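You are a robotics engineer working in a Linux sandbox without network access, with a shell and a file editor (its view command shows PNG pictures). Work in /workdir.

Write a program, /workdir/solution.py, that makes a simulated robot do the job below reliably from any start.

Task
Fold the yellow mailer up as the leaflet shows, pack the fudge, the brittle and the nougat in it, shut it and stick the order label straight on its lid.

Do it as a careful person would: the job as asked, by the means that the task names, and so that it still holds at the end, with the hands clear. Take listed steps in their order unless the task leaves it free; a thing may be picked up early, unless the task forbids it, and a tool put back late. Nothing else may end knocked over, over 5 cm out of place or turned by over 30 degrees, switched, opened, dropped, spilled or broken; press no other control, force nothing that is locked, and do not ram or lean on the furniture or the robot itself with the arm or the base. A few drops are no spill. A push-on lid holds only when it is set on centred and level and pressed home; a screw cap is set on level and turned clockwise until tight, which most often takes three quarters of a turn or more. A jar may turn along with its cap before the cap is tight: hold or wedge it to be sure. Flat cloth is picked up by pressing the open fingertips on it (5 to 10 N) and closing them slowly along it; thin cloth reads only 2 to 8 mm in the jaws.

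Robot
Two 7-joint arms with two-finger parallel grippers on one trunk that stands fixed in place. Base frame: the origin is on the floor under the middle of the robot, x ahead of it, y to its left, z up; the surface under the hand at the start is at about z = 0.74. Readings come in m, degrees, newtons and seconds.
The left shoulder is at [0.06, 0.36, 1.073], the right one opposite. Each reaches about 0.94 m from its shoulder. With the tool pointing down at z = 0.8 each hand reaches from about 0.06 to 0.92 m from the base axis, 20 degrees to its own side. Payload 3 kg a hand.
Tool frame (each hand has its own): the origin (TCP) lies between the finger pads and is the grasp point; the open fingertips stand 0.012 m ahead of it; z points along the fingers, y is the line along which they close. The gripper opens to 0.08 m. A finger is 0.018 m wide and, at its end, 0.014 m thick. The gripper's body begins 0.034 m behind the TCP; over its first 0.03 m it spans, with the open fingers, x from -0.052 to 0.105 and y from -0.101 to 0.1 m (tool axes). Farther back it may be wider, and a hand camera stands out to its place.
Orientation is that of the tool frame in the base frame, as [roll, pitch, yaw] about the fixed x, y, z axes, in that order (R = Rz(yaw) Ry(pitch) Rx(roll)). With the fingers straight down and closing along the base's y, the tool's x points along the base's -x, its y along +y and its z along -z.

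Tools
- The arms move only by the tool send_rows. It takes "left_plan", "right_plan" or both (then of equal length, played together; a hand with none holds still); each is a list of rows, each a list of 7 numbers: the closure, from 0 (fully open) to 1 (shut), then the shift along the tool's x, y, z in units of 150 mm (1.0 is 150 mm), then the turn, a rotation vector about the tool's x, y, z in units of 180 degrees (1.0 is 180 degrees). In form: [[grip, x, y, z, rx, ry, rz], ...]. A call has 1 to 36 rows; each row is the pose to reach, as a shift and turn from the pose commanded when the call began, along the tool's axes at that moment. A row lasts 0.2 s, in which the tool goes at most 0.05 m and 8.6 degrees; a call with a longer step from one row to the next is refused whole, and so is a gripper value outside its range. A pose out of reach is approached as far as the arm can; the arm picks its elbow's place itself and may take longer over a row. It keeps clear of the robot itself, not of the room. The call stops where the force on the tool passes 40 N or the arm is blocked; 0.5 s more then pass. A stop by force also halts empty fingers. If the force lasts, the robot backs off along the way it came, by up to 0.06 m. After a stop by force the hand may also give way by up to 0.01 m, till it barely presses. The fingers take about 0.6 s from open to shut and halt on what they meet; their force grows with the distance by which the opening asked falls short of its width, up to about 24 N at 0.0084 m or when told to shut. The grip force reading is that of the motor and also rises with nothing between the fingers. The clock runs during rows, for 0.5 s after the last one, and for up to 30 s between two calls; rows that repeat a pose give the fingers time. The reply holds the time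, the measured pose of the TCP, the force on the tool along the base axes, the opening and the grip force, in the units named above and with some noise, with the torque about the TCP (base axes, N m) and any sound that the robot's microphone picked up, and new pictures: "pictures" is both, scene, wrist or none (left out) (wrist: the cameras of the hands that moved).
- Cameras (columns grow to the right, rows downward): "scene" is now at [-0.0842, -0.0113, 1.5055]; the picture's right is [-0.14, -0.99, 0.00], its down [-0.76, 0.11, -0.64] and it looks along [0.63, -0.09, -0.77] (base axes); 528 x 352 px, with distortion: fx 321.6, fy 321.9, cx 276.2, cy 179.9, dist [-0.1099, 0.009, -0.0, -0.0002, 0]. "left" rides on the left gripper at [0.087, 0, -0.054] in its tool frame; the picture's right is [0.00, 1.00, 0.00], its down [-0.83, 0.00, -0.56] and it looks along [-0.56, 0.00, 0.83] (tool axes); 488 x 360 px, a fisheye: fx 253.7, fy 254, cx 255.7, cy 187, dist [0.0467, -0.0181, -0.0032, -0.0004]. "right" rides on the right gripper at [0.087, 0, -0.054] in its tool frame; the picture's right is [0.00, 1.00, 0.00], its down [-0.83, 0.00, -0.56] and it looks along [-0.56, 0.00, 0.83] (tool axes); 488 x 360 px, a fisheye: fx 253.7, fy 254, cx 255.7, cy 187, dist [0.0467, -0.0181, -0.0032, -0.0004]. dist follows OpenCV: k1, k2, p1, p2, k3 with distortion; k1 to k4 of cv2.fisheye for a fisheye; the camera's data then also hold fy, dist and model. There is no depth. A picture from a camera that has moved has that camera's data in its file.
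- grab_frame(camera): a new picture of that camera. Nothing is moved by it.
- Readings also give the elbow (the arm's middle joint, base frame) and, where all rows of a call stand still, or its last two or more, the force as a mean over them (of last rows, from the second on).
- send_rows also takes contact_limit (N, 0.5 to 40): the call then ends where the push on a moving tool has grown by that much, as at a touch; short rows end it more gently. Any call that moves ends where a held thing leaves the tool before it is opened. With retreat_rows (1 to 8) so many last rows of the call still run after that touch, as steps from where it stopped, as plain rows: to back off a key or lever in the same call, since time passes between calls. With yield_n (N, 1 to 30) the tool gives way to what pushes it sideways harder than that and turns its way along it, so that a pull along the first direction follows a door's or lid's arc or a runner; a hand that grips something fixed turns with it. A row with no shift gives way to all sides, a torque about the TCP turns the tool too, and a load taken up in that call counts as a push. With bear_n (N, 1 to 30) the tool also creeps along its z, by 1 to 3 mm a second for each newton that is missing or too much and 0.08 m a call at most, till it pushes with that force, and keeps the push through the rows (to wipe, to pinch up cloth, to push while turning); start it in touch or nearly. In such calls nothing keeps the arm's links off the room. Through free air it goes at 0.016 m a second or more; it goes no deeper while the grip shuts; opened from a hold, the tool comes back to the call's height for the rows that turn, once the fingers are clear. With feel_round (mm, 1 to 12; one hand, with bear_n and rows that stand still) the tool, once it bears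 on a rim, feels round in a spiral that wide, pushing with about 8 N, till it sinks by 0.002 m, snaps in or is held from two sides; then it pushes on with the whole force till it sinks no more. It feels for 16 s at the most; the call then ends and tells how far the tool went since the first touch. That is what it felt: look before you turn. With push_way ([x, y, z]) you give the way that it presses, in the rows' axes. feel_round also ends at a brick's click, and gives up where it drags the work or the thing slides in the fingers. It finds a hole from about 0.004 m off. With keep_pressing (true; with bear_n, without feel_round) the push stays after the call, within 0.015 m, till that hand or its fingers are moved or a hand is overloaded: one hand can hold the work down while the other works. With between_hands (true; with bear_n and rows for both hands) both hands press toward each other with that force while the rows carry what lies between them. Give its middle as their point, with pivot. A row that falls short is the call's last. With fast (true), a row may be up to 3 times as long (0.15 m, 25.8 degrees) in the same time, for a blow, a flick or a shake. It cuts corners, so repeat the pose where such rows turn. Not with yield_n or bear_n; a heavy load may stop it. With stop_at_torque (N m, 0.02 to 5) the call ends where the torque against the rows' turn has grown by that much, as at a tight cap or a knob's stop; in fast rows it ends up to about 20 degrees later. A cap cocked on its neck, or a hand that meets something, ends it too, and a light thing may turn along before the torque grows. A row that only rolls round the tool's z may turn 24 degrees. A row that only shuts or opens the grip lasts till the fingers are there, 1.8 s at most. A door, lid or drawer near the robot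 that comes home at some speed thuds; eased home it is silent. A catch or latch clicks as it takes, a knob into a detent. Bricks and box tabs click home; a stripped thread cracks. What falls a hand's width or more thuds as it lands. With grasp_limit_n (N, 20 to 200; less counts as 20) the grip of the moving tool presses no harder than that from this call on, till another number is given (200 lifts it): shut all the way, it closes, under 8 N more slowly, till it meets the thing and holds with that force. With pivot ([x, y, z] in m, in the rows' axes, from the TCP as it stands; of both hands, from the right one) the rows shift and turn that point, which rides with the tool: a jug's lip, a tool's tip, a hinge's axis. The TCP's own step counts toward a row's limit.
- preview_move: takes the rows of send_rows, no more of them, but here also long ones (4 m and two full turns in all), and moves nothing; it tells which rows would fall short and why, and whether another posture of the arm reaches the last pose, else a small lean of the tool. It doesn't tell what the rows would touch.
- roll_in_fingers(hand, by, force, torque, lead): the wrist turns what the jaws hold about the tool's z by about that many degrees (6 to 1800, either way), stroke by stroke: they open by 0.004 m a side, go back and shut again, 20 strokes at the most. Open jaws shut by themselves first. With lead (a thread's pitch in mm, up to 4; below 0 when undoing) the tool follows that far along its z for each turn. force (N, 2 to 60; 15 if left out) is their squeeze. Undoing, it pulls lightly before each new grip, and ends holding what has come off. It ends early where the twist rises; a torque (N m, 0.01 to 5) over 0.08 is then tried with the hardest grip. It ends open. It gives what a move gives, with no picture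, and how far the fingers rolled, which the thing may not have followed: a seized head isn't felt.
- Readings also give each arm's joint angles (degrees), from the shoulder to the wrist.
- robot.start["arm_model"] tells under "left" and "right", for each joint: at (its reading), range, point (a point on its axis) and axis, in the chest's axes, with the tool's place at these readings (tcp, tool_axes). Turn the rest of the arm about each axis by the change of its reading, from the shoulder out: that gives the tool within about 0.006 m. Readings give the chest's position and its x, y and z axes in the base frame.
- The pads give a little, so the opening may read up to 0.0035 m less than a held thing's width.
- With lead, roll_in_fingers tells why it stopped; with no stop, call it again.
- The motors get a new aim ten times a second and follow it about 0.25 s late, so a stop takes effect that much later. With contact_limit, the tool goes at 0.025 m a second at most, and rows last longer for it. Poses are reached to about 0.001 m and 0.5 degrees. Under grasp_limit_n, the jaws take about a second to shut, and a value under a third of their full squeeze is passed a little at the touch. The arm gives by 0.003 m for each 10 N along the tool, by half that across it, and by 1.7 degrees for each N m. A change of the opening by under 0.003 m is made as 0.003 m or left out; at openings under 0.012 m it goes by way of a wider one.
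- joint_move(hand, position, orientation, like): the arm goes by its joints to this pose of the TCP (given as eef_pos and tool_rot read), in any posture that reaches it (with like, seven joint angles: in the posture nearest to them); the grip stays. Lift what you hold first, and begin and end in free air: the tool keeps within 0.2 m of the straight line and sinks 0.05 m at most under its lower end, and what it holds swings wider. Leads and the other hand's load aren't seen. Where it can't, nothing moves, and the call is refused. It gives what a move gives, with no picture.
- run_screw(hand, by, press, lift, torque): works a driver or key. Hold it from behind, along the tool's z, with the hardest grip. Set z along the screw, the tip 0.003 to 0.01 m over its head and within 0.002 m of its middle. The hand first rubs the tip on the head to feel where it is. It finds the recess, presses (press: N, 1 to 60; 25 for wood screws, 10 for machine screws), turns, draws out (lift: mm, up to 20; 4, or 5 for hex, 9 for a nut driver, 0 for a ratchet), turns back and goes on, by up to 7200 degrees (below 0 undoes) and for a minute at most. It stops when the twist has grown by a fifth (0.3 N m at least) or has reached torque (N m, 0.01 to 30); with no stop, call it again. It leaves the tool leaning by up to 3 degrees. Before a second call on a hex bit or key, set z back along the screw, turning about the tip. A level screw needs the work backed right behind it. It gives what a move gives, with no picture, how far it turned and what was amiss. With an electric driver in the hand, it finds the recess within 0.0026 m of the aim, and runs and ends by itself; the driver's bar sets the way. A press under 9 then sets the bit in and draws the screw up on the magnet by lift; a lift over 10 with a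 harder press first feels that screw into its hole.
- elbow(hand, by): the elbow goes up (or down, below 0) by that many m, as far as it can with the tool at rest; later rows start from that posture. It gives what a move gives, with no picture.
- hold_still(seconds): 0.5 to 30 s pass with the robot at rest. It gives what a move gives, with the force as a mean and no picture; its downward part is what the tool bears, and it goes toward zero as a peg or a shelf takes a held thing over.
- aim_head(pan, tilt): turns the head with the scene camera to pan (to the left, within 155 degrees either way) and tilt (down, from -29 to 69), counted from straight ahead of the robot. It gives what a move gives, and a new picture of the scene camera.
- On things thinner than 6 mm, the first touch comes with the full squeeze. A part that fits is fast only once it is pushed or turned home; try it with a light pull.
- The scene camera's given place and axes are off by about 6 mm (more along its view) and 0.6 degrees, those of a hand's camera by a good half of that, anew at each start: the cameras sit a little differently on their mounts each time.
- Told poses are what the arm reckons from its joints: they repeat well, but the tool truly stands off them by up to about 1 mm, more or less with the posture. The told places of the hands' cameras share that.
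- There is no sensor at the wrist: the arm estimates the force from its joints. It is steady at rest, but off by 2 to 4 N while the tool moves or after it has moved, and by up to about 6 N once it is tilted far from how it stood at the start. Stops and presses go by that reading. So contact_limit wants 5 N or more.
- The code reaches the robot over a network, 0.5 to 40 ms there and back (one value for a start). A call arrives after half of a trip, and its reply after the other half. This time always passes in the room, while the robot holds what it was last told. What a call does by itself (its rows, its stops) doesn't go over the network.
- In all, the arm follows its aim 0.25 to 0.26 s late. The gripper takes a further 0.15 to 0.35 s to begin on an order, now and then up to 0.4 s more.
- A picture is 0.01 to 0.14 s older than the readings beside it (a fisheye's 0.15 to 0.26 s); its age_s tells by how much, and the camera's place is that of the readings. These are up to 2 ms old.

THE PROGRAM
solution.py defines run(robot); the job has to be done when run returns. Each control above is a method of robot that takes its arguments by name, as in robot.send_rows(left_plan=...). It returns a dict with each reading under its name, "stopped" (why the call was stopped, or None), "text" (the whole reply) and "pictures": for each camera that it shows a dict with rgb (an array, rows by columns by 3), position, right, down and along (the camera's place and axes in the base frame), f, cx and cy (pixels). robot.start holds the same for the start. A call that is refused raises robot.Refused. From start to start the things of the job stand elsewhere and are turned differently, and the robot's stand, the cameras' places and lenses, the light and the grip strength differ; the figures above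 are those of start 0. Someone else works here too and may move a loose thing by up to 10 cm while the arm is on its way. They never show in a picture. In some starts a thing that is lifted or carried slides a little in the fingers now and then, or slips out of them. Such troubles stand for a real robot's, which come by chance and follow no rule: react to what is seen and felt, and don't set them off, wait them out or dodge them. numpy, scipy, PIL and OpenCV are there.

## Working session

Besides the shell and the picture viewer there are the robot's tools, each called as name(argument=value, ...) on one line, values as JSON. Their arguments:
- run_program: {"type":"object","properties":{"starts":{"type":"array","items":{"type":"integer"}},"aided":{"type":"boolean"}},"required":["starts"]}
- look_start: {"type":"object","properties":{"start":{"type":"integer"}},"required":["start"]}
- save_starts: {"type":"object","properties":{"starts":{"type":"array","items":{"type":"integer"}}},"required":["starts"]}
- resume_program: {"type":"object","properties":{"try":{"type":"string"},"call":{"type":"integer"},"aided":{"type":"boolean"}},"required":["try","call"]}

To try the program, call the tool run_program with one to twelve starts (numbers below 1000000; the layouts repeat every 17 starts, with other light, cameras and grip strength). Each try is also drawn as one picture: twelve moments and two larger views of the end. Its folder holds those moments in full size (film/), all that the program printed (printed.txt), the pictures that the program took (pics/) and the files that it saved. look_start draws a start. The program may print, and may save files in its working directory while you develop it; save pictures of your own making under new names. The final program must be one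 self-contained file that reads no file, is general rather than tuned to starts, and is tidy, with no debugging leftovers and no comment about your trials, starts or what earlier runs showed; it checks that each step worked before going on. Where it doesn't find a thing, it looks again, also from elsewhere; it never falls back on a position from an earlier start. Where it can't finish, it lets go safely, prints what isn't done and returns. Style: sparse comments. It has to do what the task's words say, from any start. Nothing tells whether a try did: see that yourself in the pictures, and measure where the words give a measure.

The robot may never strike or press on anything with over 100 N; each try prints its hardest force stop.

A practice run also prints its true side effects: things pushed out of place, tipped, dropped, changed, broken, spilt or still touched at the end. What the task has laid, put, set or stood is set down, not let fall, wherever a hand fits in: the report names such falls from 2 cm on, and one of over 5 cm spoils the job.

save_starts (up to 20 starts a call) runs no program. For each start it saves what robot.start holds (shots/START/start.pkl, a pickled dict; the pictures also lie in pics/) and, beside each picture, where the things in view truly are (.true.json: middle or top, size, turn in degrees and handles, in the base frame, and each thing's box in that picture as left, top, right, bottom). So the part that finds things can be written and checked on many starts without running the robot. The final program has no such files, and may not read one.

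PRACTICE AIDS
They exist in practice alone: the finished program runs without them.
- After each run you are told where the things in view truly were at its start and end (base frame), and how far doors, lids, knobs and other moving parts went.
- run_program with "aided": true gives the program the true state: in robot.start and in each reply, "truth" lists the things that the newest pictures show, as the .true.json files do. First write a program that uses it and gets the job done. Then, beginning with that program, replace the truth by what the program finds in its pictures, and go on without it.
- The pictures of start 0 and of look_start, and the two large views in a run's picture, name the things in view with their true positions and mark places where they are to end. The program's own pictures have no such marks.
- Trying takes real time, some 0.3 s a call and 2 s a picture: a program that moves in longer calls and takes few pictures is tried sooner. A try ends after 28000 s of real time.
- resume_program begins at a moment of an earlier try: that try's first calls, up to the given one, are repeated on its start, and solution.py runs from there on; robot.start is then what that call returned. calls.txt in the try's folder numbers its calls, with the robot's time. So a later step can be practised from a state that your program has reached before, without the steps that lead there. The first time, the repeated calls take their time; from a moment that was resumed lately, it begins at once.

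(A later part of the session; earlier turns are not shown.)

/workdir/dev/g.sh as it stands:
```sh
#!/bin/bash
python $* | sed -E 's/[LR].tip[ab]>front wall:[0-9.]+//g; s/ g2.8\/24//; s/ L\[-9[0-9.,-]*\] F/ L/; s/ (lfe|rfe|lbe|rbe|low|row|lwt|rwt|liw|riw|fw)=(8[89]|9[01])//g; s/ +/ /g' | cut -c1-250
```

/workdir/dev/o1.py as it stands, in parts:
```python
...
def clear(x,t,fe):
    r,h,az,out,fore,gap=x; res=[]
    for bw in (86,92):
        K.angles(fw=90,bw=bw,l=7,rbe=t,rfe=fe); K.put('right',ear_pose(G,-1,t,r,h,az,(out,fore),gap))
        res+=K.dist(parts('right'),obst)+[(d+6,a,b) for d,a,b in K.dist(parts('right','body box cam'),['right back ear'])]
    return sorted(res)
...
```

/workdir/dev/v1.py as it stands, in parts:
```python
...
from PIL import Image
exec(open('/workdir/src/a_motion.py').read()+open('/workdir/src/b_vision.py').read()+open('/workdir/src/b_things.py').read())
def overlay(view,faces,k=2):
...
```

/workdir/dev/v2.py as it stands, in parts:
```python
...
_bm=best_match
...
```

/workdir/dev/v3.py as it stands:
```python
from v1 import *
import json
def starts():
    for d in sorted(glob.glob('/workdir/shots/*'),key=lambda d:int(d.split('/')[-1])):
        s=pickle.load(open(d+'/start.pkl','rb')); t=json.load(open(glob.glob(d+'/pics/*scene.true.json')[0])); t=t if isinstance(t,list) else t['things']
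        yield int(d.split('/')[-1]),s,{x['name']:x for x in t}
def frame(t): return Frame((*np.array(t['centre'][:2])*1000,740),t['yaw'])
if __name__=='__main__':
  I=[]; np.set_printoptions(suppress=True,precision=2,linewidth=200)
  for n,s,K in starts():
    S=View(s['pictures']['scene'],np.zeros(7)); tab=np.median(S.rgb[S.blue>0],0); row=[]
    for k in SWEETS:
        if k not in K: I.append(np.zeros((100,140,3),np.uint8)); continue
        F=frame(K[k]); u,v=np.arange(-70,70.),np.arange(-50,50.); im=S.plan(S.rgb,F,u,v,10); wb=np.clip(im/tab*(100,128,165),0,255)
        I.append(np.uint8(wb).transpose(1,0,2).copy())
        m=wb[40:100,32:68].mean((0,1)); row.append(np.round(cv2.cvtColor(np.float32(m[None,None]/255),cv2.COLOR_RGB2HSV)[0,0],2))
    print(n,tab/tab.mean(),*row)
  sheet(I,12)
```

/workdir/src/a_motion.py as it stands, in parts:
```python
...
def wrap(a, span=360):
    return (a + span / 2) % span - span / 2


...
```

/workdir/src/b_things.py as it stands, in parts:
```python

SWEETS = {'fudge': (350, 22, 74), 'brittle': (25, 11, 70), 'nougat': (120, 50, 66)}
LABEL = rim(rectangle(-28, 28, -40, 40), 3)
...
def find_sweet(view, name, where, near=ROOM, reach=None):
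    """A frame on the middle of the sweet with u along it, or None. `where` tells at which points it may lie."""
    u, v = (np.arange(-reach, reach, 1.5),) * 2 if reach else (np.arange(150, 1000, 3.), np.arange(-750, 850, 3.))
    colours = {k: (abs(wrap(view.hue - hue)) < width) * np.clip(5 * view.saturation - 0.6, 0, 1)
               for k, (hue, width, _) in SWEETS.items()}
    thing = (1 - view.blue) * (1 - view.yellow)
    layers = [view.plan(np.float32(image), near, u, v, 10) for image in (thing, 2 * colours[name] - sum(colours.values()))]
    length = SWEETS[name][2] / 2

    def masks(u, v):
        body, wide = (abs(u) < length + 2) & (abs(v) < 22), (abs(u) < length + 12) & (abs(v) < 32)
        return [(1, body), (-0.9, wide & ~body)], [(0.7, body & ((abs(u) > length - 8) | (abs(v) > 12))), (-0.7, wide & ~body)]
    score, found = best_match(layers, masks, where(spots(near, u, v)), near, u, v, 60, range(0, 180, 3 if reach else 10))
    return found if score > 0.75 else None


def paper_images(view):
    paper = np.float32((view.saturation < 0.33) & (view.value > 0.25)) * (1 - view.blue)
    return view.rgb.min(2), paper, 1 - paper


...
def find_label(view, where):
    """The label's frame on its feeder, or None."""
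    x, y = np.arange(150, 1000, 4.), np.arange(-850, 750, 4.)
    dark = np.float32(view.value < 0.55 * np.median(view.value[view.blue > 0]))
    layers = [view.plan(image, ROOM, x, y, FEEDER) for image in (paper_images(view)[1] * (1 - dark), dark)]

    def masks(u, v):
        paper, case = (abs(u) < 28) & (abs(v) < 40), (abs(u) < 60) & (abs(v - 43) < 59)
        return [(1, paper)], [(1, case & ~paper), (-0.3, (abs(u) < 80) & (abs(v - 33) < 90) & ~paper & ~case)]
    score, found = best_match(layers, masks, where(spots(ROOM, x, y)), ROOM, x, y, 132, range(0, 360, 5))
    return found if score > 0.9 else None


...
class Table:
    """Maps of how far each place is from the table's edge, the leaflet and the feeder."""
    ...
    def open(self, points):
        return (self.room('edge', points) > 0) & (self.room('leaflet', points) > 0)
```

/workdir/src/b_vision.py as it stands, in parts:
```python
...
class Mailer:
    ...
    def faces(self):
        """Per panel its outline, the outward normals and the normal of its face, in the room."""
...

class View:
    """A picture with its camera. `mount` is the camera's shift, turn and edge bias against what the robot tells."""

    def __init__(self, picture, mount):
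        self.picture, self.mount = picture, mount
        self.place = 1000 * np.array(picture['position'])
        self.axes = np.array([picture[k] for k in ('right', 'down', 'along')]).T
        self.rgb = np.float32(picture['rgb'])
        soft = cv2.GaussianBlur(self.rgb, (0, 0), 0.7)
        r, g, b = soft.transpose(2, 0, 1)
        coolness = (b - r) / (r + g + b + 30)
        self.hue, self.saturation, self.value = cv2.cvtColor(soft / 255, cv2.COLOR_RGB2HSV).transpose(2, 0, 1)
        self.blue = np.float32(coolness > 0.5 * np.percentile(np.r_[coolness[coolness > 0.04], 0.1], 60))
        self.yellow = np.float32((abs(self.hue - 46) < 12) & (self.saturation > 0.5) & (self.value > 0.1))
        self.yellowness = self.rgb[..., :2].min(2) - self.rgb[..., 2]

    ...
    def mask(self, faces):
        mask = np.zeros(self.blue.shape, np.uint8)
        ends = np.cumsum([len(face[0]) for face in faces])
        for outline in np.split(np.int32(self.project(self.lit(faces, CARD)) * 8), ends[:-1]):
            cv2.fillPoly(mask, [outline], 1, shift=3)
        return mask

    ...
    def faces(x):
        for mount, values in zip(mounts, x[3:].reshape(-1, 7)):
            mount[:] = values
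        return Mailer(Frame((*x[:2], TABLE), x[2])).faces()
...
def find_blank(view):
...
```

View /workdir/v/a.png

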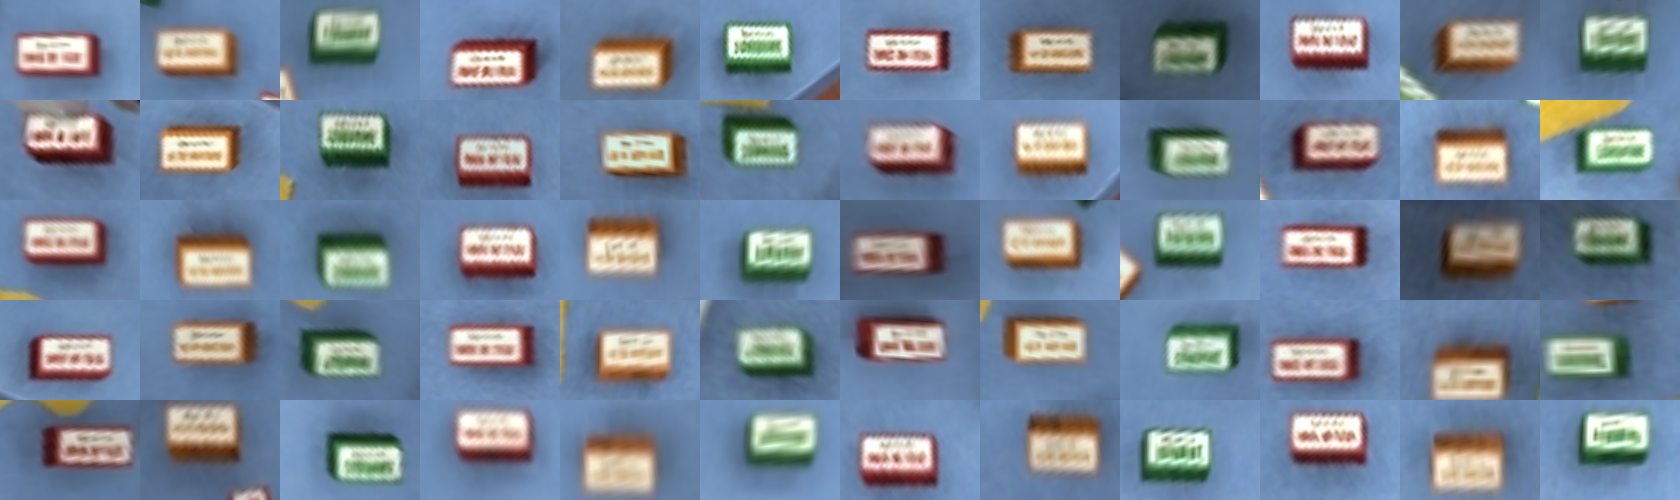

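```bash
cd /workdir; python - <<'E'
s=open('src/b_vision.py').read()
a=s.index("        self.rgb = np.float32(picture['rgb'])"); b=s.index("        self.yellow = ")
s=s[:a]+'''        rgb = np.float32(picture['rgb'])
        cool = coolness(cv2.blur(rgb, (5, 5)))
        table = cool >= 0.7 * np.percentile(np.r_[cool[cool > 0.03], 0.1], 70)
        self.rgb = rgb * np.float32((100, 126, 160) / np.median(rgb[table], 0)) if table.mean() > 0.03 else rgb
        soft = cv2.GaussianBlur(self.rgb, (0, 0), 0.6)
        self.hue, self.saturation, self.value = cv2.cvtColor(soft / 160, cv2.COLOR_RGB2HSV).transpose(2, 0, 1)
        self.blue = np.float32((coolness(soft) > 0.075) & (abs(self.hue - 215) < 30))
'''+s[b:]
s=s.replace("(abs(self.hue - 46) < 12) & (self.saturation > 0.5) & (self.value > 0.1)","(abs(self.hue - 48) < 12) & (self.saturation > 0.5) & (self.value > 0.15)")
s=s.replace("class View:",'''def coolness(rgb):
    return (rgb[..., 2] - rgb[..., 0]) / (rgb.sum(2) + 30)


class View:''').replace('''    """A picture with its camera. `mount` is the camera's shift, turn and edge bias against what the robot tells."""''','''    """A picture, balanced on the table's blue. `mount` is its camera's shift, turn and edge bias against what is told."""''')
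open('src/b_vision.py','w').write(s)
s=open('src/b_things.py').read()
s=s.replace("{'fudge': (350, 22, 74), 'brittle': (25, 11, 70), 'nougat': (120, 50, 66)}","{'fudge': (350, 21, 74), 'brittle': (25, 11, 70), 'nougat': (130, 45, 66)}")
s=s.replace("np.clip(5 * view.saturation - 0.6, 0, 1)","np.clip(5 * view.saturation - 1, 0, 1)")
s=s.replace("view.value < 0.55 * np.median(view.value[view.blue > 0])","view.value < 0.55").replace("(view.value > 0.25)","(view.value > 0.4)")
s=s.replace("return [(1, body), (-0.9, wide & ~body)], [(0.7, body & ((abs(u) > length - 8) | (abs(v) > 12))), (-0.7, wide & ~body)]","return [(1, body), (-0.9, wide & ~body)], [(1, body & ((abs(u) > length - 8) | (abs(v) > 12))), (-0.7, wide & ~body)]")
open('src/b_things.py','w').write(s)
E
cd dev; python v2.py; python v1.py | grep start; cat > v4.py <<'E'
from v3 import *
import v1
np.set_printoptions(suppress=True,precision=0,linewidth=200); _bm=best_match; sc=[]
def bm(*a):
    r=_bm(*a); sc.append(round(float(r[0]),2)); return r
v1.best_match=bm
def err(f,t,span=360): return None if f is None else np.r_[f.o[:2]-np.array(t['centre'][:2])*1000,wrap(f.yaw-t['yaw'],span)].round().astype(int).tolist()
for n,s,K in starts():
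    S=View(s['pictures']['scene'],np.zeros(7)); b=find_blank(S); T=Table(S,b); sc.clear()
    print(n,err(b.frame,K['yellow mailer']),err(find_label(S,T.open),K['order label']),*[err(find_sweet(S,k,T.open),K[k],180) for k in SWEETS],sc,'hue',np.percentile(S.hue[S.mask(b.faces())>0],(10,50,90)))
E
python v4.py
```

```text
1.73 2_start0 label [-2.  4.  5.] (array([ 1.,  0., -0.]), np.float64(0.86)) (array([ 1.1, -0.2, -0. ]), np.float64(0.95))
1.11 1.37     fudge [2. 0. 5.] [ 2.5  0.5 -1. ]
1.03 1.46     brittle [ 2. -2. -2.] [ 2.4  0.5 -2. ]
1.1 1.32     nougat [-1. -1.  3.] [ 1.5 -0.5  3. ]
2.3
1.77 _start11 label [-4.  4.  5.] (array([-0.2,  1.3,  0.1]), np.float64(0.93)) (array([-0.2,  1.4,  0.2]), np.float64(0.93))
1.05 1.34     fudge [-3. -4.  1.] [0.7 1.7 1. ]
0.96 1.45     brittle [-11.  -2.  -2.] [-0.8 -1.8 -2. ]
1.13 1.39     nougat [-4.  0.  1.] [0.6 1.  1. ]
2.2
1.81 _start13 label [-1.  1.  7.] (array([ 0.9,  1.3, -0.6]), np.float64(0.51)) (array([ 1.1,  1.3, -0.6]), np.float64(0.87))
1.04 1.36     fudge [1. 2. 3.] [0.9 0.6 0. ]
0.98 1.4     brittle [-1.  2.  4.] [ 0.7 -1.8  1. ]
1.07 1.33     nougat [ 0. -1.  1.] [-3.5 -0.3  1. ]
2.2
1.78 2_start2 label [-2.  1.  2.] (array([ 2. , -0.1,  0.7]), np.float64(0.93)) (array([2. , 0.1, 0.6]), np.float64(0.93))
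1.14 1.38     fudge [ 1. -5.  1.] [-0.2 -0.1  1. ]
1.15 1.46     brittle [-4. -5.  1.] [-0.1  1.3  1. ]
1.17 1.19     nougat [-5. -3. -4.] [-0.3  0.1 -1. ]
2.2
1.78 2_start4 label [-1.  4.  2.] (array([1. , 0. , 0.7]), np.float64(0.88)) (array([0.9, 0.1, 0.8]), np.float64(0.93))
0.98 1.38     fudge [-5. -4.  1.] [-0.1  0.7  1. ]
1.14 1.32     brittle [-2. -3. -4.] [-1.4 -1.  -1. ]
1.18 1.37     nougat [-3. -4. -2.] [ 0.2  0.5 -2. ]
2.2
1.75 2_start7 label [0. 0. 1.] (array([ 0.9,  1.2, -0.6]), np.float64(0.93)) (array([ 0.8,  1.3, -0.7]), np.float64(0.93))
1.02 1.37     fudge [-1.  0.  3.] [-1.2  0.7  0. ]
0.96 1.44     brittle [-4. -2.  0.] [ 0.7 -2.2  0. ]
1.1 1.37     nougat [-2.  0. -1.] [ 1.1 -0.6 -1. ]
2.2
2_start0 [10.31 -8.35 -1.  ] [-0.19  0.62 -0.36] 0.99 0.2 0.3
_start11 [-2.13  9.81 -1.  ] [-0.87  1.33 -0.37] 0.99 0.2 0.3
_start13 [-4.91  2.54 -1.  ] [-0.13  0.13 -0.59] 1.0 0.2 0.3
2_start2 [4.8  0.78 1.  ] [ 0.73 -0.62  0.24] 1.0 0.2 0.4
2_start4 [3.72 9.   0.  ] [-0.06  0.12  0.15] 1.0 0.2 0.3
2_start7 [-3.82  1.3  -1.  ] [-0.25 -0.12  0.14] 0.98 0.2 0.3
0 [11, -9, -1] [6, -8, 5] [8, -6, 5] [8, -5, -2] [11, -7, 3] [1.74, 1.04, 1.03, 1.07] hue [45. 46. 46.]
1 [11, -6, 0] [7, -7, 5] [7, -12, -2] [5, -9, -1] [8, -9, 2] [1.79, 1.06, 1.06, 1.13] hue [46. 46. 47.]
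2 [4, 1, 1] [-2, 5, 7] [1, 1, 1] [-4, -2, 1] [-5, 3, -4] [1.78, 1.19, 1.18, 1.17] hue [44. 45. 46.]
3 [9, 4, 0] [6, 5, 4] [4, 4, -3] [0, 2, 7] [2, 4, -4] [1.75, 1.01, 0.93, 1.06] hue [45. 47. 47.]
4 [6, 11, 0] [7, 12, 177] [-2, 11, 1] [4, 9, -4] [0, 8, -2] [1.7, 0.91, 1.17, 1.15] hue [45. 45. 46.]
5 [-4, 3, 0] [-7, 4, 2] [-12, -5, 1] [-18, -2, 2] [-17, -2, -2] [1.77, 1.05, 1.02, 1.1] hue [46. 47. 47.]
6 [2, 1, 0] [247, 138, -127] [-3, 1, 2] [-3, -2, 3] [-3, 2, 1] [1.61, 0.96, 0.93, 1.09] hue [46. 47. 47.]
7 [-1, 0, 0] [-4, 0, 1] [5, 0, 3] [2, 1, 0] [1, 0, -1] [1.75, 1.0, 1.0, 1.07] hue [45. 45. 46.]
8 [7, 6, 0] [6, 6, -2] [6, 6, -2] [4, 5, -4] [6, 5, -3] [1.77, 1.04, 1.06, 1.09] hue [45. 46. 46.]
9 [-3, 4, 0] [-6, 5, 2] [-7, 4, 1] [-11, 2, 0] [-10, 6, -2] [1.77, 1.0, 0.91, 1.07] hue [46. 46. 47.]
10 [10, -2, 0] [8, -2, 5] [5, -1, -1] [8, 1, -5] [9, 0, 5] [1.77, 0.82, 0.97, 1.02] hue [45. 45. 46.]
11 [-2, 8, -1] [0, 12, 5] [0, 5, 1] [-8, 7, -2] [-1, 9, 1] [1.8, 1.08, 1.01, 1.1] hue [45. 47. 47.]
12 [-1, 11, 1] [-4, 10, 7] [-7, 2, 3] [-11, 2, 1] [-11, 5, -1] [1.78, 1.16, 1.11, 1.18] hue [45. 45. 46.]
13 [-5, 1, -1] [-9, 1, 7] [-5, 2, 3] [-7, 2, 4] [-6, -1, 1] [1.8, 1.05, 1.01, 1.05] hue [46. 46. 47.]
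14 [0, -11, 1] [-4, -5, 6] [-14, -12, 5] [-9, -10, 4] [-8, -11, -4] [1.78, 1.0, 1.04, 1.24] hue [46. 46. 47.]
15 [17, -7, 0] [20, -19, 4] [13, -2, -3] [19, -5, -3] [17, -7, -2] [1.72, 0.98, 0.95, 1.03] hue [45. 46. 47.]
16 [16, 1, 0] [19, 1, 1] [13, 1, -1] [9, -1, -2] [13, 2, -4] [1.76, 0.9, 0.98, 1.18] hue [45. 45. 46.]
26 [10, 13, 1] [10, 17, 2] [5, 10, 1] [4, 14, 0] [5, 12, -2] [1.73, 0.92, 0.84, 1.0] hue [45. 45. 46.]
43 [4, -18, 1] [6, -23, 2] [-1, -17, 1] [-5, -16, 0] [-4, -15, -2] [1.78, 1.01, 0.98, 1.15] hue [45. 46. 46.]
60 [12, 5, 0] [6, 9, 2] [11, 4, 1] [4, 5, 0] [8, 6, -2] [1.77, 0.98, 0.98, 1.1] hue [44. 45. 46.]
```

```bash
cd /workdir; cat runs/0[2-4]*/log.txt | grep -oE "(the held|force|blocked|as far|the arm|row [0-9]+)[a-zA-Z ,0-9.']{5,70}" | sed -E 's/[0-9]+/N/g' | sort | uniq -c | sort -rn | head; d=runs/045_start9; sed -E 's/ g[0-9.]+\/[0-9]+//g; s/ ([LR])\[[^]]*\] F/ \1/g' $d/log.txt | sed -E 's/ (low|lwt|liw|row|rwt|riw|rlw|llw|tf|lfe|rfe|lbe|rbe)=-?[0-2]\.[0-9]//g; s/ +/ /g' | cut -c1-150 | head -62
```

```text
     11 force on the tool passed  
      7 the held thing left the tool
      5 force on the tool passed its limit at N N 
      5 force on the tool passed i 
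      4 as far as the arm can
      3 the arm is stretched
      1 the arm can't take that pose from this posture
      1 force on the tool passed 
touch 5.8 [629,-4,742 y-172.0 t0] L[0.3,-2.1,2.6] R[-0.9,-0.8,-1.2] 
hold 7.7 [629,-4,741 y-172.0 t0] L[-1.6,-1.2,1.8] R[7.1,1.4,14.6] 
pre 8.6 [629,-4,741 y-172.0 t0] L[-0.0,-5.8,1.6] R[3.6,0.8,12.8] 
c22! 10.9 fw=10 bw=2.9 [629,-5,744 y-171.0 t3] L[-2.0,-7.2,-1.2] R[5.2,2.1,15.1] 
c45! 13.2 fw=37 bw=1.0 [630,-6,743 y-171.0 t1] L[-4.9,-6.8,0.7] R[3.1,5.1,13.5] 
let go! 16.2 fw=15 [630,-6,741 y-171.0 t0] L[-1.8,-0.0,1.5] R[2.9,4.8,13.4] 
in! 18.1 fw=15 [630,-6,741 y-171.0 t0] L[-3.4,-0.7,0.0] R[2.3,4.2,12.7] 
f55! 20.2 fw=50 [631,-6,742 y-172.0 t0] L[0.6,-6.1,0.3] R[1.6,4.3,12.0] 
f90! 22.2 fw=85 [631,-6,741 y-172.0 t0] L[-3.4,-4.3,0.4] R[2.1,5.0,13.1] 
f135! 24.5 fw=130 [631,-6,741 y-172.0 t0] L[-4.2,-2.6,5.1] R[2.0,4.8,12.9] 
over 28.8 fw=148 lfe=-30 rfe=-30 [631,-6,741 y-172.0 t0] L[1.9,-2.6,19.7] R[0.7,4.4,11.9] 
held 37.3 fw=153 lfe=-51 rfe=-51 [631,-6,741 y-172.0 t0] L[-1.0,2.0,12.6] R[1.1,4.5,12.4] 
off! 40.2 fw=90 lfe=-26 rfe=-26 [631,-6,741 y-172.0 t0] L[-2.5,-1.0,-1.3] R[2.0,5.1,12.7] 
free 41.3 fw=90 lfe=-26 rfe=-26 [630,-6,741 y-172.0 t0] L[-2.2,-0.9,-0.6] R[-0.9,0.6,0.2] 
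touch 45.6 fw=90 lfe=-26 rfe=-26 [630,-5,742 y-172.0 t0] L[-1.7,-1.0,1.8] R[-0.3,1.3,-0.9] 
hold 47.6 fw=90 lfe=-26 rfe=-26 [630,-5,741 y-172.0 t0] L[2.4,-5.6,15.9] R[-0.6,1.9,-1.1] 
pre 48.3 fw=90 lfe=-26 rfe=-26 [630,-5,741 y-172.0 t0] L[2.2,-5.4,15.8] R[0.7,5.5,1.1] 
c18! 51.6 fw=90 tf=3.1 bw=10 l=10 lfe=-26 rfe=-26 [630,-5,741 y-172.0 t0] L[2.0,-5.6,16.0] R[0.9,5.3,1.6] 
c36! 55.2 fw=90 bw=0.9 lfe=-26 rfe=-26 l=3.1 [631,-5,741 y-172.0 t0] L[-1.9,-0.7,1.7] R[0.0,0.9,0.5] stopped in row 14 (left hand): the force on the t
let go! 58.8 fw=90 bw=1.0 lfe=-26 rfe=-26 l=3.1 [631,-5,741 y-172.0 t0] L[-1.6,-0.7,1.6] R[0.5,-0.3,1.4] 
in! 61.3 fw=90 bw=1.0 l=3.1 rfe=-26 lfe=-26 [631,-2,741 y-172.0 t0] L[-2.0,-0.0,0.5] R[-0.9,1.7,0.3] 
b30! 64.4 fw=90 bw=13 l=16 rfe=-26 lfe=-26 [629,11,742 y-172.0 t1] L[-1.7,-1.7,2.6] R[-0.0,1.4,-0.3] 
b45! 66.0 tf=4.4 fw=90 bw=23 l=22 rfe=-26 lfe=-26 [629,10,743 y-172.0 t1] L[-1.5,-2.1,3.8] R[-0.3,0.5,-0.8] 
b60! 67.5 tf=4.4 fw=90 bw=38 l=22 rfe=-26 lfe=-26 [630,10,743 y-172.0 t2] L[-0.9,-2.8,5.2] R[-0.5,2.1,0.0] 
b84! 69.2 tf=4.2 fw=90 bw=63 l=22 rfe=-26 lfe=-26 [630,10,742 y-172.0 t1] L[-2.0,-1.9,3.7] 
rest! 74.2 fw=90 bw=28 l=8 rfe=-26 lfe=-26 [629,11,741 y-172.0 t0] L[-1.4,-1.8,4.1] R[-0.3,-0.5,-0.6] 
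side! 79.8 rfe=-26 l=8 bw=28 [630,10,742 y-172.0 t0] L[-0.1,-1.4,12.0] R[1.0,-0.6,-0.2] 
b125! 84.4 l=17 rfe=-26 fw=90 [630,10,742 y-172.0 t0] bw~118 L[-0.0,-3.8,12.7] R[0.3,-0.5,0.0] 
slid! 87.4 bw=105 l=9 rfe=-26 fw=90 [630,11,742 y-172.0 t0] L[-0.2,-4.3,14.5] R[0.4,3.1,2.2] 
over! 91.7 bw=136 l=9 fw=90 rfe=-26 [630,12,741 y-171.0 t0] L[-0.6,-0.7,11.9] R[-1.4,3.6,10.3] 
over153 97.3 bw=140 rbe=-7 l=9 fw=90 rfe=-26 lbe=-7 [630,12,741 y-171.0 t0] L[-0.8,-0.6,11.6] R[2.2,4.3,14.7] 
over156 102.9 bw=143 rbe=-14 l=9 fw=90 rfe=-26 lbe=-14 [630,12,741 y-171.0 t0] L[-0.9,-0.8,11.8] R[2.7,4.7,16.3] 
over160 108.5 bw=146 rbe=-21 l=9 fw=90 rfe=-26 lbe=-21 [630,12,741 y-171.0 t0] L[-1.4,-0.3,11.3] R[4.9,6.1,20.5] 
over164 114.1 bw=149 rbe=-29 l=7 fw=90 rfe=-26 lbe=-29 [630,12,741 y-171.0 t0] L[-1.5,-0.4,11.2] R[6.4,5.6,22.4] 
held 122.6 bw=151 rbe=-40 l=2.8 fw=90 rfe=-26 lbe=-40 [630,12,741 y-171.0 t0] L[-1.4,-0.6,11.6] R[4.5,3.9,19.5] 
off! 127.5 rbe=-20 bw=91 rfe=-26 l=8 lbe=-20 [630,12,742 y-171.0 t0] L[-0.7,-1.2,11.9] R[0.4,0.8,0.2] 
end! 128.6 rbe=-20 rfe=-26 l=8 bw=91 [629,12,742 y-171.0 t0] L[-1.4,0.5,0.5] R[-1.8,-0.7,-1.1] 
pinched! 140.9 lfe=-26 fw=90 lbe=-20 bw=87 l=9 rfe=-26 [629,11,742 y-171.0 t0] L[-1.6,-0.6,1.0] 
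carried! 145.6 lfe=-26 fw=90 lbe=-20 bw=86 l=8 rfe=-26 [620,-1,742 y-90.0 t0] L[-0.5,1.8,0.9] 
pressed 146.5 lfe=-26 fw=90 lbe=-20 bw=86 l=8 rfe=-26 [621,-1,742 y-90.0 t0] L[-0.5,0.4,7.1] 
be! 149.8 rbe=-20 lfe=-26 fw=90 bw=85 [622,-1,741 y-90.0 t0] L[-1.7,1.7,7.1] R[-0.5,-0.1,-1.0] 
be0! 152.4 lfe=-26 fw=90 rfe=-26 [621,-1,742 y-90.0 t0] bw~93 L[-1.6,1.9,7.1] R[1.0,1.1,0.0] 
be45! 154.5 rbe=47 lfe=-26 rfe=-26 fw=92 [621,-1,743 y-90.0 t2] bw~98 L[-1.1,1.6,6.0] R[1.2,2.5,-1.5] 
be90! 157.1 rbe=94 lfe=-26 fw=90 rfe=-26 bw=82 [622,-1,742 y-90.0 t0] L[-1.1,0.9,6.4] R[0.5,0.8,-0.6] 
be135! 160.7 rbe=128 lfe=-26 bw=78 fw=90 l=8 rfe=-26 [622,-1,742 y-90.0 t0] L[-1.1,1.1,6.1] R[0.7,-0.3,0.4] 
be off! 166.9 lfe=-26 fw=90 rbe=72 rfe=-26 [621,-1,742 y-90.0 t0] bw~82 L[-1.8,0.5,6.5] R[-0.5,2.5,0.4] 
fe! 169.8 lfe=-26 rfe=-26 fw=90 lbe=-20 bw=78 [621,-1,741 y-90.0 t0] L[-1.3,0.4,7.8] R[-0.9,0.1,1.1] 
fe90! 173.1 lfe=-26 rfe=90 fw=90 rbe=72 [623,0,742 y-89.0 t0] L[-0.3,1.8,6.4] R[2.1,-1.1,-0.6] 
fe145! 174.8 rfe=147 lfe=-26 fw=90 rbe=72 lbe=-20 [622,-1,742 y-90.0 t0] L[-1.5,0.7,6.8] R[2.7,1.0,-0.6] 
fe off! 180.6 lfe=-26 fw=90 rfe=83 lbe=-20 bw=78 [622,-1,742 y-90.0 t0] L[-0.9,1.2,6.2] R[0.1,0.7,0.2] 
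rolled! 182.1 lfe=-26 rfe=83 fw=91 low=7 rbe=72 [620,0,761 y-90.0 t9] L[-0.2,2.1,0.9] R[0.0,0.4,0.9] 
under! 184.2 lfe=-26 fw=91 low=6 lbe=-18 rfe=83 [621,1,761 y-90.0 t9] L[-1.0,3.0,0.3] R[0.2,1.7,-0.5] 
lowered! 186.8 riw=4.2 lfe=-26 rwt=4.8 fw=90 row=9 rfe=83 rbe=72 [621,-1,742 y-90.0 t0] L[-2.8,0.5,8.3] R[1.3,0.7,-1.0] 
s45! 189.7 riw=11 lfe=-26 rwt=12 fw=90 row=33 rfe=84 rbe=72 [623,0,742 y-89.0 t0] bw~82 L[-2.6,1.4,6.9] R[2.0,-0.2,-0.2] 
s60! 191.4 riw=9 lfe=-26 rwt=10 fw=90 row=50 rfe=86 rbe=76 [623,1,742 y-89.0 t0] bw~80 L[-3.4,1.7,7.6] R[1.2,1.5,0.1] 
s75! 193.1 riw=7 lfe=-26 rwt=8 fw=90 row=68 rfe=88 rbe=83 [623,0,742 y-89.0 t0] bw~80 L[-2.4,2.9,5.8] R[0.1,0.1,0.3] 
s92! 194.4 riw=6 lfe=-26 rwt=7 fw=90 row=87 rfe=89 rbe=89 [621,-1,742 y-90.0 t0] bw~81 L[-3.1,2.1,5.6] R[3.1,1.9,0.0] 
open! 197.3 lfe=-26 riw=14 rwt=22 fw=90 rfe=90 row=90 rbe=91 [622,0,742 y-90.0 t0] bw~81 L[-4.0,2.0,6.2] R[1.8,1.1,1.0] 
flat! 200.0 rwt=65 riw=41 rfe=90 row=90 lfe=-26 rbe=97 fw=90 [622,0,741 y-90.0 t0] bw~82 L[-3.5,1.6,6.7] R[1.2,-1.0,4.0] 
astride! 201.1 rwt=66 riw=44 rfe=89 row=88 lfe=-26 rbe=92 fw=90 [622,0,742 y-90.0 t0] bw~82 L[-3.5,2.4,6.1] R[0.5,0.9,1.9] 
down! 202.8 rfe=90 riw=88 row=89 rwt=57 lfe=-26 rbe=90 fw=90 bw=79 [622,0,741 y-90.0 t0] L[-2.7,2.3,6.0] R[-0.4,-1.0,1.2] 
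shut! 205.9 rfe=90 riw=121 row=90 rwt=57 lfe=-26 rbe=90 fw=90 [622,-1,742 y-90.0 t0] bw~85 L[-1.9,1.3,6.0] R[4.8,0.8,2.3] 
```

```bash
cd /workdir; for r in 047 048; do sed -E 's/ g[0-9.]+\/[0-9]+//g; s/ ([LR])\[[^]]*\] F/ \1/g' runs/${r}_start9/log.txt | sed -E 's/ (low|lwt|liw|row|rwt|riw|rlw|llw|tf)=-?[0-2]\.[0-9]//g; s/ \[[-0-9,]+ y[-0-9.]+ t0\]//; s/ (lfe|rfe|lbe|rbe|low|row|lwt|rwt|liw|riw|fw)=(8[89]|9[01])//g; s/ +/ /g' | cut -c1-140 | head -44; done; grep -n "def run" -A14 runs/048_start9/solution.py | tail -18 | cut -c1-200
```

```text
rolled! 182.1 lfe=-26 rfe=83 low=7 rbe=72 [620,0,761 y-90.0 t9] L[-0.2,2.1,0.9] R[0.0,0.4,0.9] 
under! 184.2 lfe=-26 low=6 lbe=-18 rfe=83 [621,1,761 y-90.0 t9] L[-1.3,3.1,0.7] R[1.0,1.6,-1.1] 
lowered! 186.8 riw=4.1 lfe=-26 rwt=4.7 row=9 rfe=83 rbe=72 L[-2.6,-0.2,8.3] R[1.6,1.8,-1.0] 
s92! 192.9 riw=6 lfe=-26 rwt=6 row=87 bw~81 L[-2.7,2.1,8.0] R[0.5,0.9,1.2] 
open! 195.2 lfe=-26 riw=14 rwt=22 bw~81 L[-4.8,3.2,8.1] R[3.0,2.3,0.0] 
flat! 197.9 rwt=64 riw=45 lfe=-26 rbe=97 bw~83 L[-2.4,2.8,6.9] R[1.5,1.3,5.4] 
astride! 199.0 riw=48 rwt=66 lfe=-26 bw~82 L[-2.8,2.8,6.6] R[1.4,-0.9,3.8] 
released 200.9 riw=48 rwt=66 row=87 lfe=-26 bw=78 L[-0.3,2.7,-0.5] R[0.7,-0.1,1.6] 
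behind! 203.4 riw=47 rwt=67 row=86 bw=79 lbe=-18 L[-1.0,2.8,0.9] R[-0.6,0.6,1.0] 
poked! 206.1 riw=46 rwt=68 llw=3.1 row=87 lbe=-18 l=10 bw~92 L[-0.9,2.8,0.9] R[-0.3,-0.5,0.9] 
down! 207.8 riw=66 rwt=80 lbe=-18 bw=91 L[-0.9,2.4,0.6] R[-0.2,0.4,2.6] 
near! 209.0 riw=110 llw=3.4 rwt=69 lbe=-18 l=10 bw~92 L[-1.0,2.8,1.0] R[-0.9,0.3,3.3] stopped in row 5 (right hand): the held thing left the
palm 211.8 riw=109 rwt=70 lbe=-18 l=9 bw~91 L[-1.1,2.8,0.4] R[3.9,-2.7,17.5] 
shut! 213.3 riw=106 llw=4.3 rwt=75 lbe=-18 bw=91 L[-1.3,3.0,0.6] R[3.8,-1.2,15.8] 
pressed 214.2 riw=105 llw=4.4 rwt=75 lbe=-18 bw=91 L[-1.3,3.4,0.0] R[4.7,-3.7,23.6] 
opened 215.7 riw=96 llw=3.5 rwt=83 lbe=-18 bw=91 L[-1.3,3.1,0.6] R[-0.2,-0.7,13.1] heard: click, click 
home! 216.6 riw=92 llw=3.5 lbe=-18 bw=91 L[-1.1,3.2,0.5] R[-0.1,-2.6,19.1] 
done! 217.7 lbe=-18 l=10 bw~92 L[-0.9,3.0,0.4] R[-0.6,0.7,0.2] 
away 219.5 l=10 bw~91 L[-1.0,3.7,0.2] R[-0.3,0.9,-0.3] 
held! 225.6 bw=91 L[-0.6,3.7,-1.2] R[0.9,-2.0,6.6] 
be! 227.3 lbe=-15 llw=41 [629,-8,742 y-94.0 t1] L[-6.0,3.1,-1.3] R[6.5,2.1,8.7] 
be0! 229.2 L[-1.1,3.5,-0.8] R[2.6,0.6,7.1] 
be45! 231.9 lbe=47 lfe=-26 L[-1.0,4.8,-1.2] R[0.8,-0.3,6.8] 
be90! 234.1 llw=17 lfe=-26 bw~93 L[-1.0,3.6,0.1] R[0.5,1.2,5.4] 
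be135! 236.3 lbe=126 bw=88 llw=16 L[-0.4,0.3,0.5] R[0.5,2.5,5.4] 
be off! 242.6 llw=16 lbe=72 lfe=-26 bw~89 L[-0.1,2.3,1.2] R[2.0,1.2,5.7] 
fe! 245.5 lfe=-26 bw=88 L[-0.7,2.5,0.4] R[-0.2,1.0,6.1] 
fe90! 248.8 lbe=72 L[-1.2,0.3,-0.3] R[-0.1,2.0,5.2] 
fe145! 250.5 lfe=144 lbe=72 L[-2.2,1.5,0.6] R[0.8,1.4,5.3] 
fe off! 256.3 lfe=81 llw=16 bw=88 L[1.0,2.5,0.3] R[1.2,1.3,4.8] 
rolled! 257.6 lfe=81 [619,-1,759 y-88.0 t9] L[1.0,2.8,0.4] R[-1.7,1.7,-0.7] 
under! 259.7 bw=88 [619,-1,759 y-88.0 t9] L[-1.3,2.2,1.0] R[0.0,0.6,-1.7] 
lowered! 262.3 lwt=3.1 low=6 lbe=72 L[-1.3,3.1,0.6] R[1.4,0.1,3.9] 
s92! 268.4 lwt=11 llw=82 low=84 L[-4.2,2.9,2.1] R[6.6,-2.1,8.0] 
open! 271.4 liw=10 lwt=21 llw=144 [620,-1,743 y-88.0 t1] L[-5.1,3.0,-0.7] R[5.7,-2.7,6.4] 
flat! 274.1 lwt=94 liw=11 L[-1.3,1.2,2.8] R[2.0,0.2,5.2] 
astride! 275.2 lwt=97 liw=9 L[-0.0,1.5,2.3] R[1.3,0.8,4.3] 
down! 276.9 liw=47 lwt=98 L[0.9,-0.4,2.6] R[0.9,0.1,5.3] 
near! 278.9 liw=104 lwt=70 L[0.1,0.4,5.3] R[-0.1,0.5,5.1] 
palm 282.5 liw=107 lwt=70 L[-2.0,-4.3,17.8] R[-1.7,-0.4,-1.6] 
shut! 284.0 liw=109 lwt=71 L[1.0,-3.3,15.8] R[1.0,1.1,-0.9] 
pressed 284.9 liw=108 lwt=72 L[-0.3,-5.8,22.2] R[1.2,1.5,-1.1] 
opened 286.4 liw=92 L[3.0,-1.0,12.5] R[-1.0,1.2,0.7] heard: click, click 
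home! 287.3 L[1.5,-1.7,19.9] R[-1.9,1.4,0.3] 
held! 225.5 bw=91 L[-0.5,3.2,0.1] R[1.0,-2.9,6.8] 
over flap 228.8 l=8 bw~91 R[1.9,0.0,6.0] 
pinched! 231.1 l=1.9 bw=89 R[2.3,0.6,6.3] 
leaned! 233.1 l=-13 bw=84 R[-0.6,1.7,7.5] left hand out of reach, approached as far as the arm can: row 7 (row 7: the arm is stretched; shor
lid back 239.9 bw=88 l=-1.6 R[1.0,1.3,7.6] 
be! 243.2 lbe=-18 bw~87 L[-1.0,2.6,0.5] R[-0.2,2.1,7.0] 
be0! 245.9 lbe=1.4 L[-0.6,4.8,0.1] R[0.7,1.6,6.5] 
be45! 248.5 lbe=49 lfe=-26 L[-2.2,3.7,-0.6] R[0.4,1.0,6.9] 
be90! 250.6 lbe=92 lfe=-26 bw~89 L[-2.4,2.3,-1.5] R[-0.7,2.3,6.3] 
be135! 252.3 lbe=132 bw=89 L[-2.8,-0.7,1.0] R[0.1,1.6,7.0] 
be off! 258.6 lbe=75 lfe=-26 bw~88 L[-0.3,0.4,-1.0] R[-0.0,1.9,5.9] 
fe! 261.5 lfe=-26 bw=89 L[-0.1,2.6,0.4] R[-0.6,1.3,7.8] 
fe90! 264.8 lbe=75 L[-2.2,1.9,1.2] R[-0.4,1.8,6.2] 
fe145! 266.5 lfe=147 lbe=75 L[-0.8,2.7,1.5] R[0.0,1.1,6.9] 
fe off! 272.3 lfe=82 bw=89 L[-0.6,0.1,-0.1] R[1.4,0.6,6.7] 
rolled! 273.6 lfe=82 [619,-1,759 y-88.0 t9] L[-1.0,0.6,-0.6] R[-1.0,0.0,-1.7] 
under! 276.0 bw=89 [619,-1,758 y-88.0 t9] L[-0.6,3.1,0.2] R[-0.3,1.4,-2.2] stopped in row 8 (left hand): the force on the tool passed i 
lowered! 278.6 liw=3.4 lwt=3.9 low=7 lfe=82 L[-1.5,3.3,0.0] R[2.9,0.1,7.5] 
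s92! 284.7 liw=6 lwt=10 low=85 bw~87 L[-1.3,2.6,1.6] R[1.3,0.5,5.5] 
open! 287.6 liw=13 lwt=20 bw~87 L[-3.1,2.8,0.6] R[1.8,-1.3,6.4] 
flat! 290.4 lwt=94 liw=10 L[-0.7,1.5,3.5] R[1.4,-0.3,6.3] 
astride! 291.4 lwt=97 liw=9 L[0.1,2.0,2.2] R[0.9,0.5,4.7] 
down! 293.2 liw=48 lwt=99 L[1.8,0.7,2.8] R[0.3,0.3,5.2] 
near! 296.1 liw=108 lwt=70 L[-0.4,0.5,0.7] R[0.8,0.4,-0.4] stopped in row 7 (left hand): the held thing left the tool; 
palm 298.5 liw=107 lwt=70 L[-3.7,-3.7,17.2] R[2.2,0.5,-0.8] 
shut! 300.0 liw=108 lwt=72 L[-4.9,-3.6,19.9] R[1.8,-0.1,0.0] 
pressed 300.9 liw=108 lwt=73 L[-7.6,-4.2,24.5] R[2.5,0.3,-0.6] 
opened 302.4 L[0.4,0.5,12.8] R[1.4,0.7,-0.6] heard: click, click 
home! 303.3 L[-0.3,-1.0,19.1] R[0.8,1.3,-0.9] 
done! 304.4 bw~89 L[-0.4,1.5,0.7] R[0.6,-0.5,1.0] 
box! 309.1 bw~89 L[0.0,1.3,-1.0] R[-0.5,1.0,0.1] 
fudge 315.5 bw~89 L[-0.7,1.5,-0.3] R[0.9,-0.2,0.5] 
in 319.7 bw=89 l=-1.5 L[-0.7,1.2,0.0] R[-0.3,1.4,-0.3] 
packed 321.6 l=-1.4 bw=89 L[0.3,1.4,-0.3] R[-0.0,1.8,0.1] 
fudge [49.1 1.3 11. ] -178.0
brittle 327.8 bw~90 L[-1.2,2.2,-0.1] R[1.2,0.1,-0.2] 
in 332.4 bw=89 L[-1.2,1.1,2.0] R[0.0,0.1,0.9] 
packed 334.3 l=-1.7 bw=89 L[-1.3,2.1,0.3] R[0.7,-0.0,0.2] 
brittle [ 1. -0. 11.] 2.0
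nougat 341.3 l=-1.7 bw~89 L[-0.6,1.7,0.9] R[1.0,0.8,-1.2] 
in 346.1 liw=86 lwt=94 bw=89 l=-1.5 L[-0.4,-2.5,19.4] R[0.5,0.2,0.3] 
packed 348.6 lwt=93 l=-1.2 liw=86 bw=89 L[0.7,2.1,-0.1] R[0.7,1.9,-0.1] 
nougat [-46. 1.6 11. ] -177.0
holding 356.2 riw=92 bw=89 l=-1.2 L[-0.8,1.0,2.0] R[-0.2,-1.4,6.2] 
313-    hand = HAND[side]
314-    a.go(hand, side_grip(B, side, 100, 50).but(B.R @ (0, -20, 0)), side_grip(B, side, 36, 50))
--
397:def run(robot):
398-    a = Arms(robot); G = true_box(a.reply); a.aim['left'].gap = 0
399-    hold(a, G, 1); rep(a, 'held!')
400-    a.go('left', a.aim['left'].but((0, 0, 130)))
401-    lean_lid(a, G, -1)
402-    ears(a, G, -1); side_wall(a, G, -1, False)
403-    release(a, G, 1)
404-    a.go('right', clamp(G, 1, 160, 40).but(G.R @ (190, 0, 0))); a.go('left', G.pose((-200, -40, 150), -90)); rep(a, 'box!')
405-    robot.grab_frame(camera='scene')
406-    pack(a, true_box(a.reply))
407-    for side in (-1, 1):
408-        B = true_box(a.reply); hold_side(a, B, -side); wing(a, B, side)
409-        if side < 0: drop_side(a, B, 1)
410-    take_flap(a, B, 1); flap(a, B, 1)
411-    shut(a, true_box(a.reply), 1)
```

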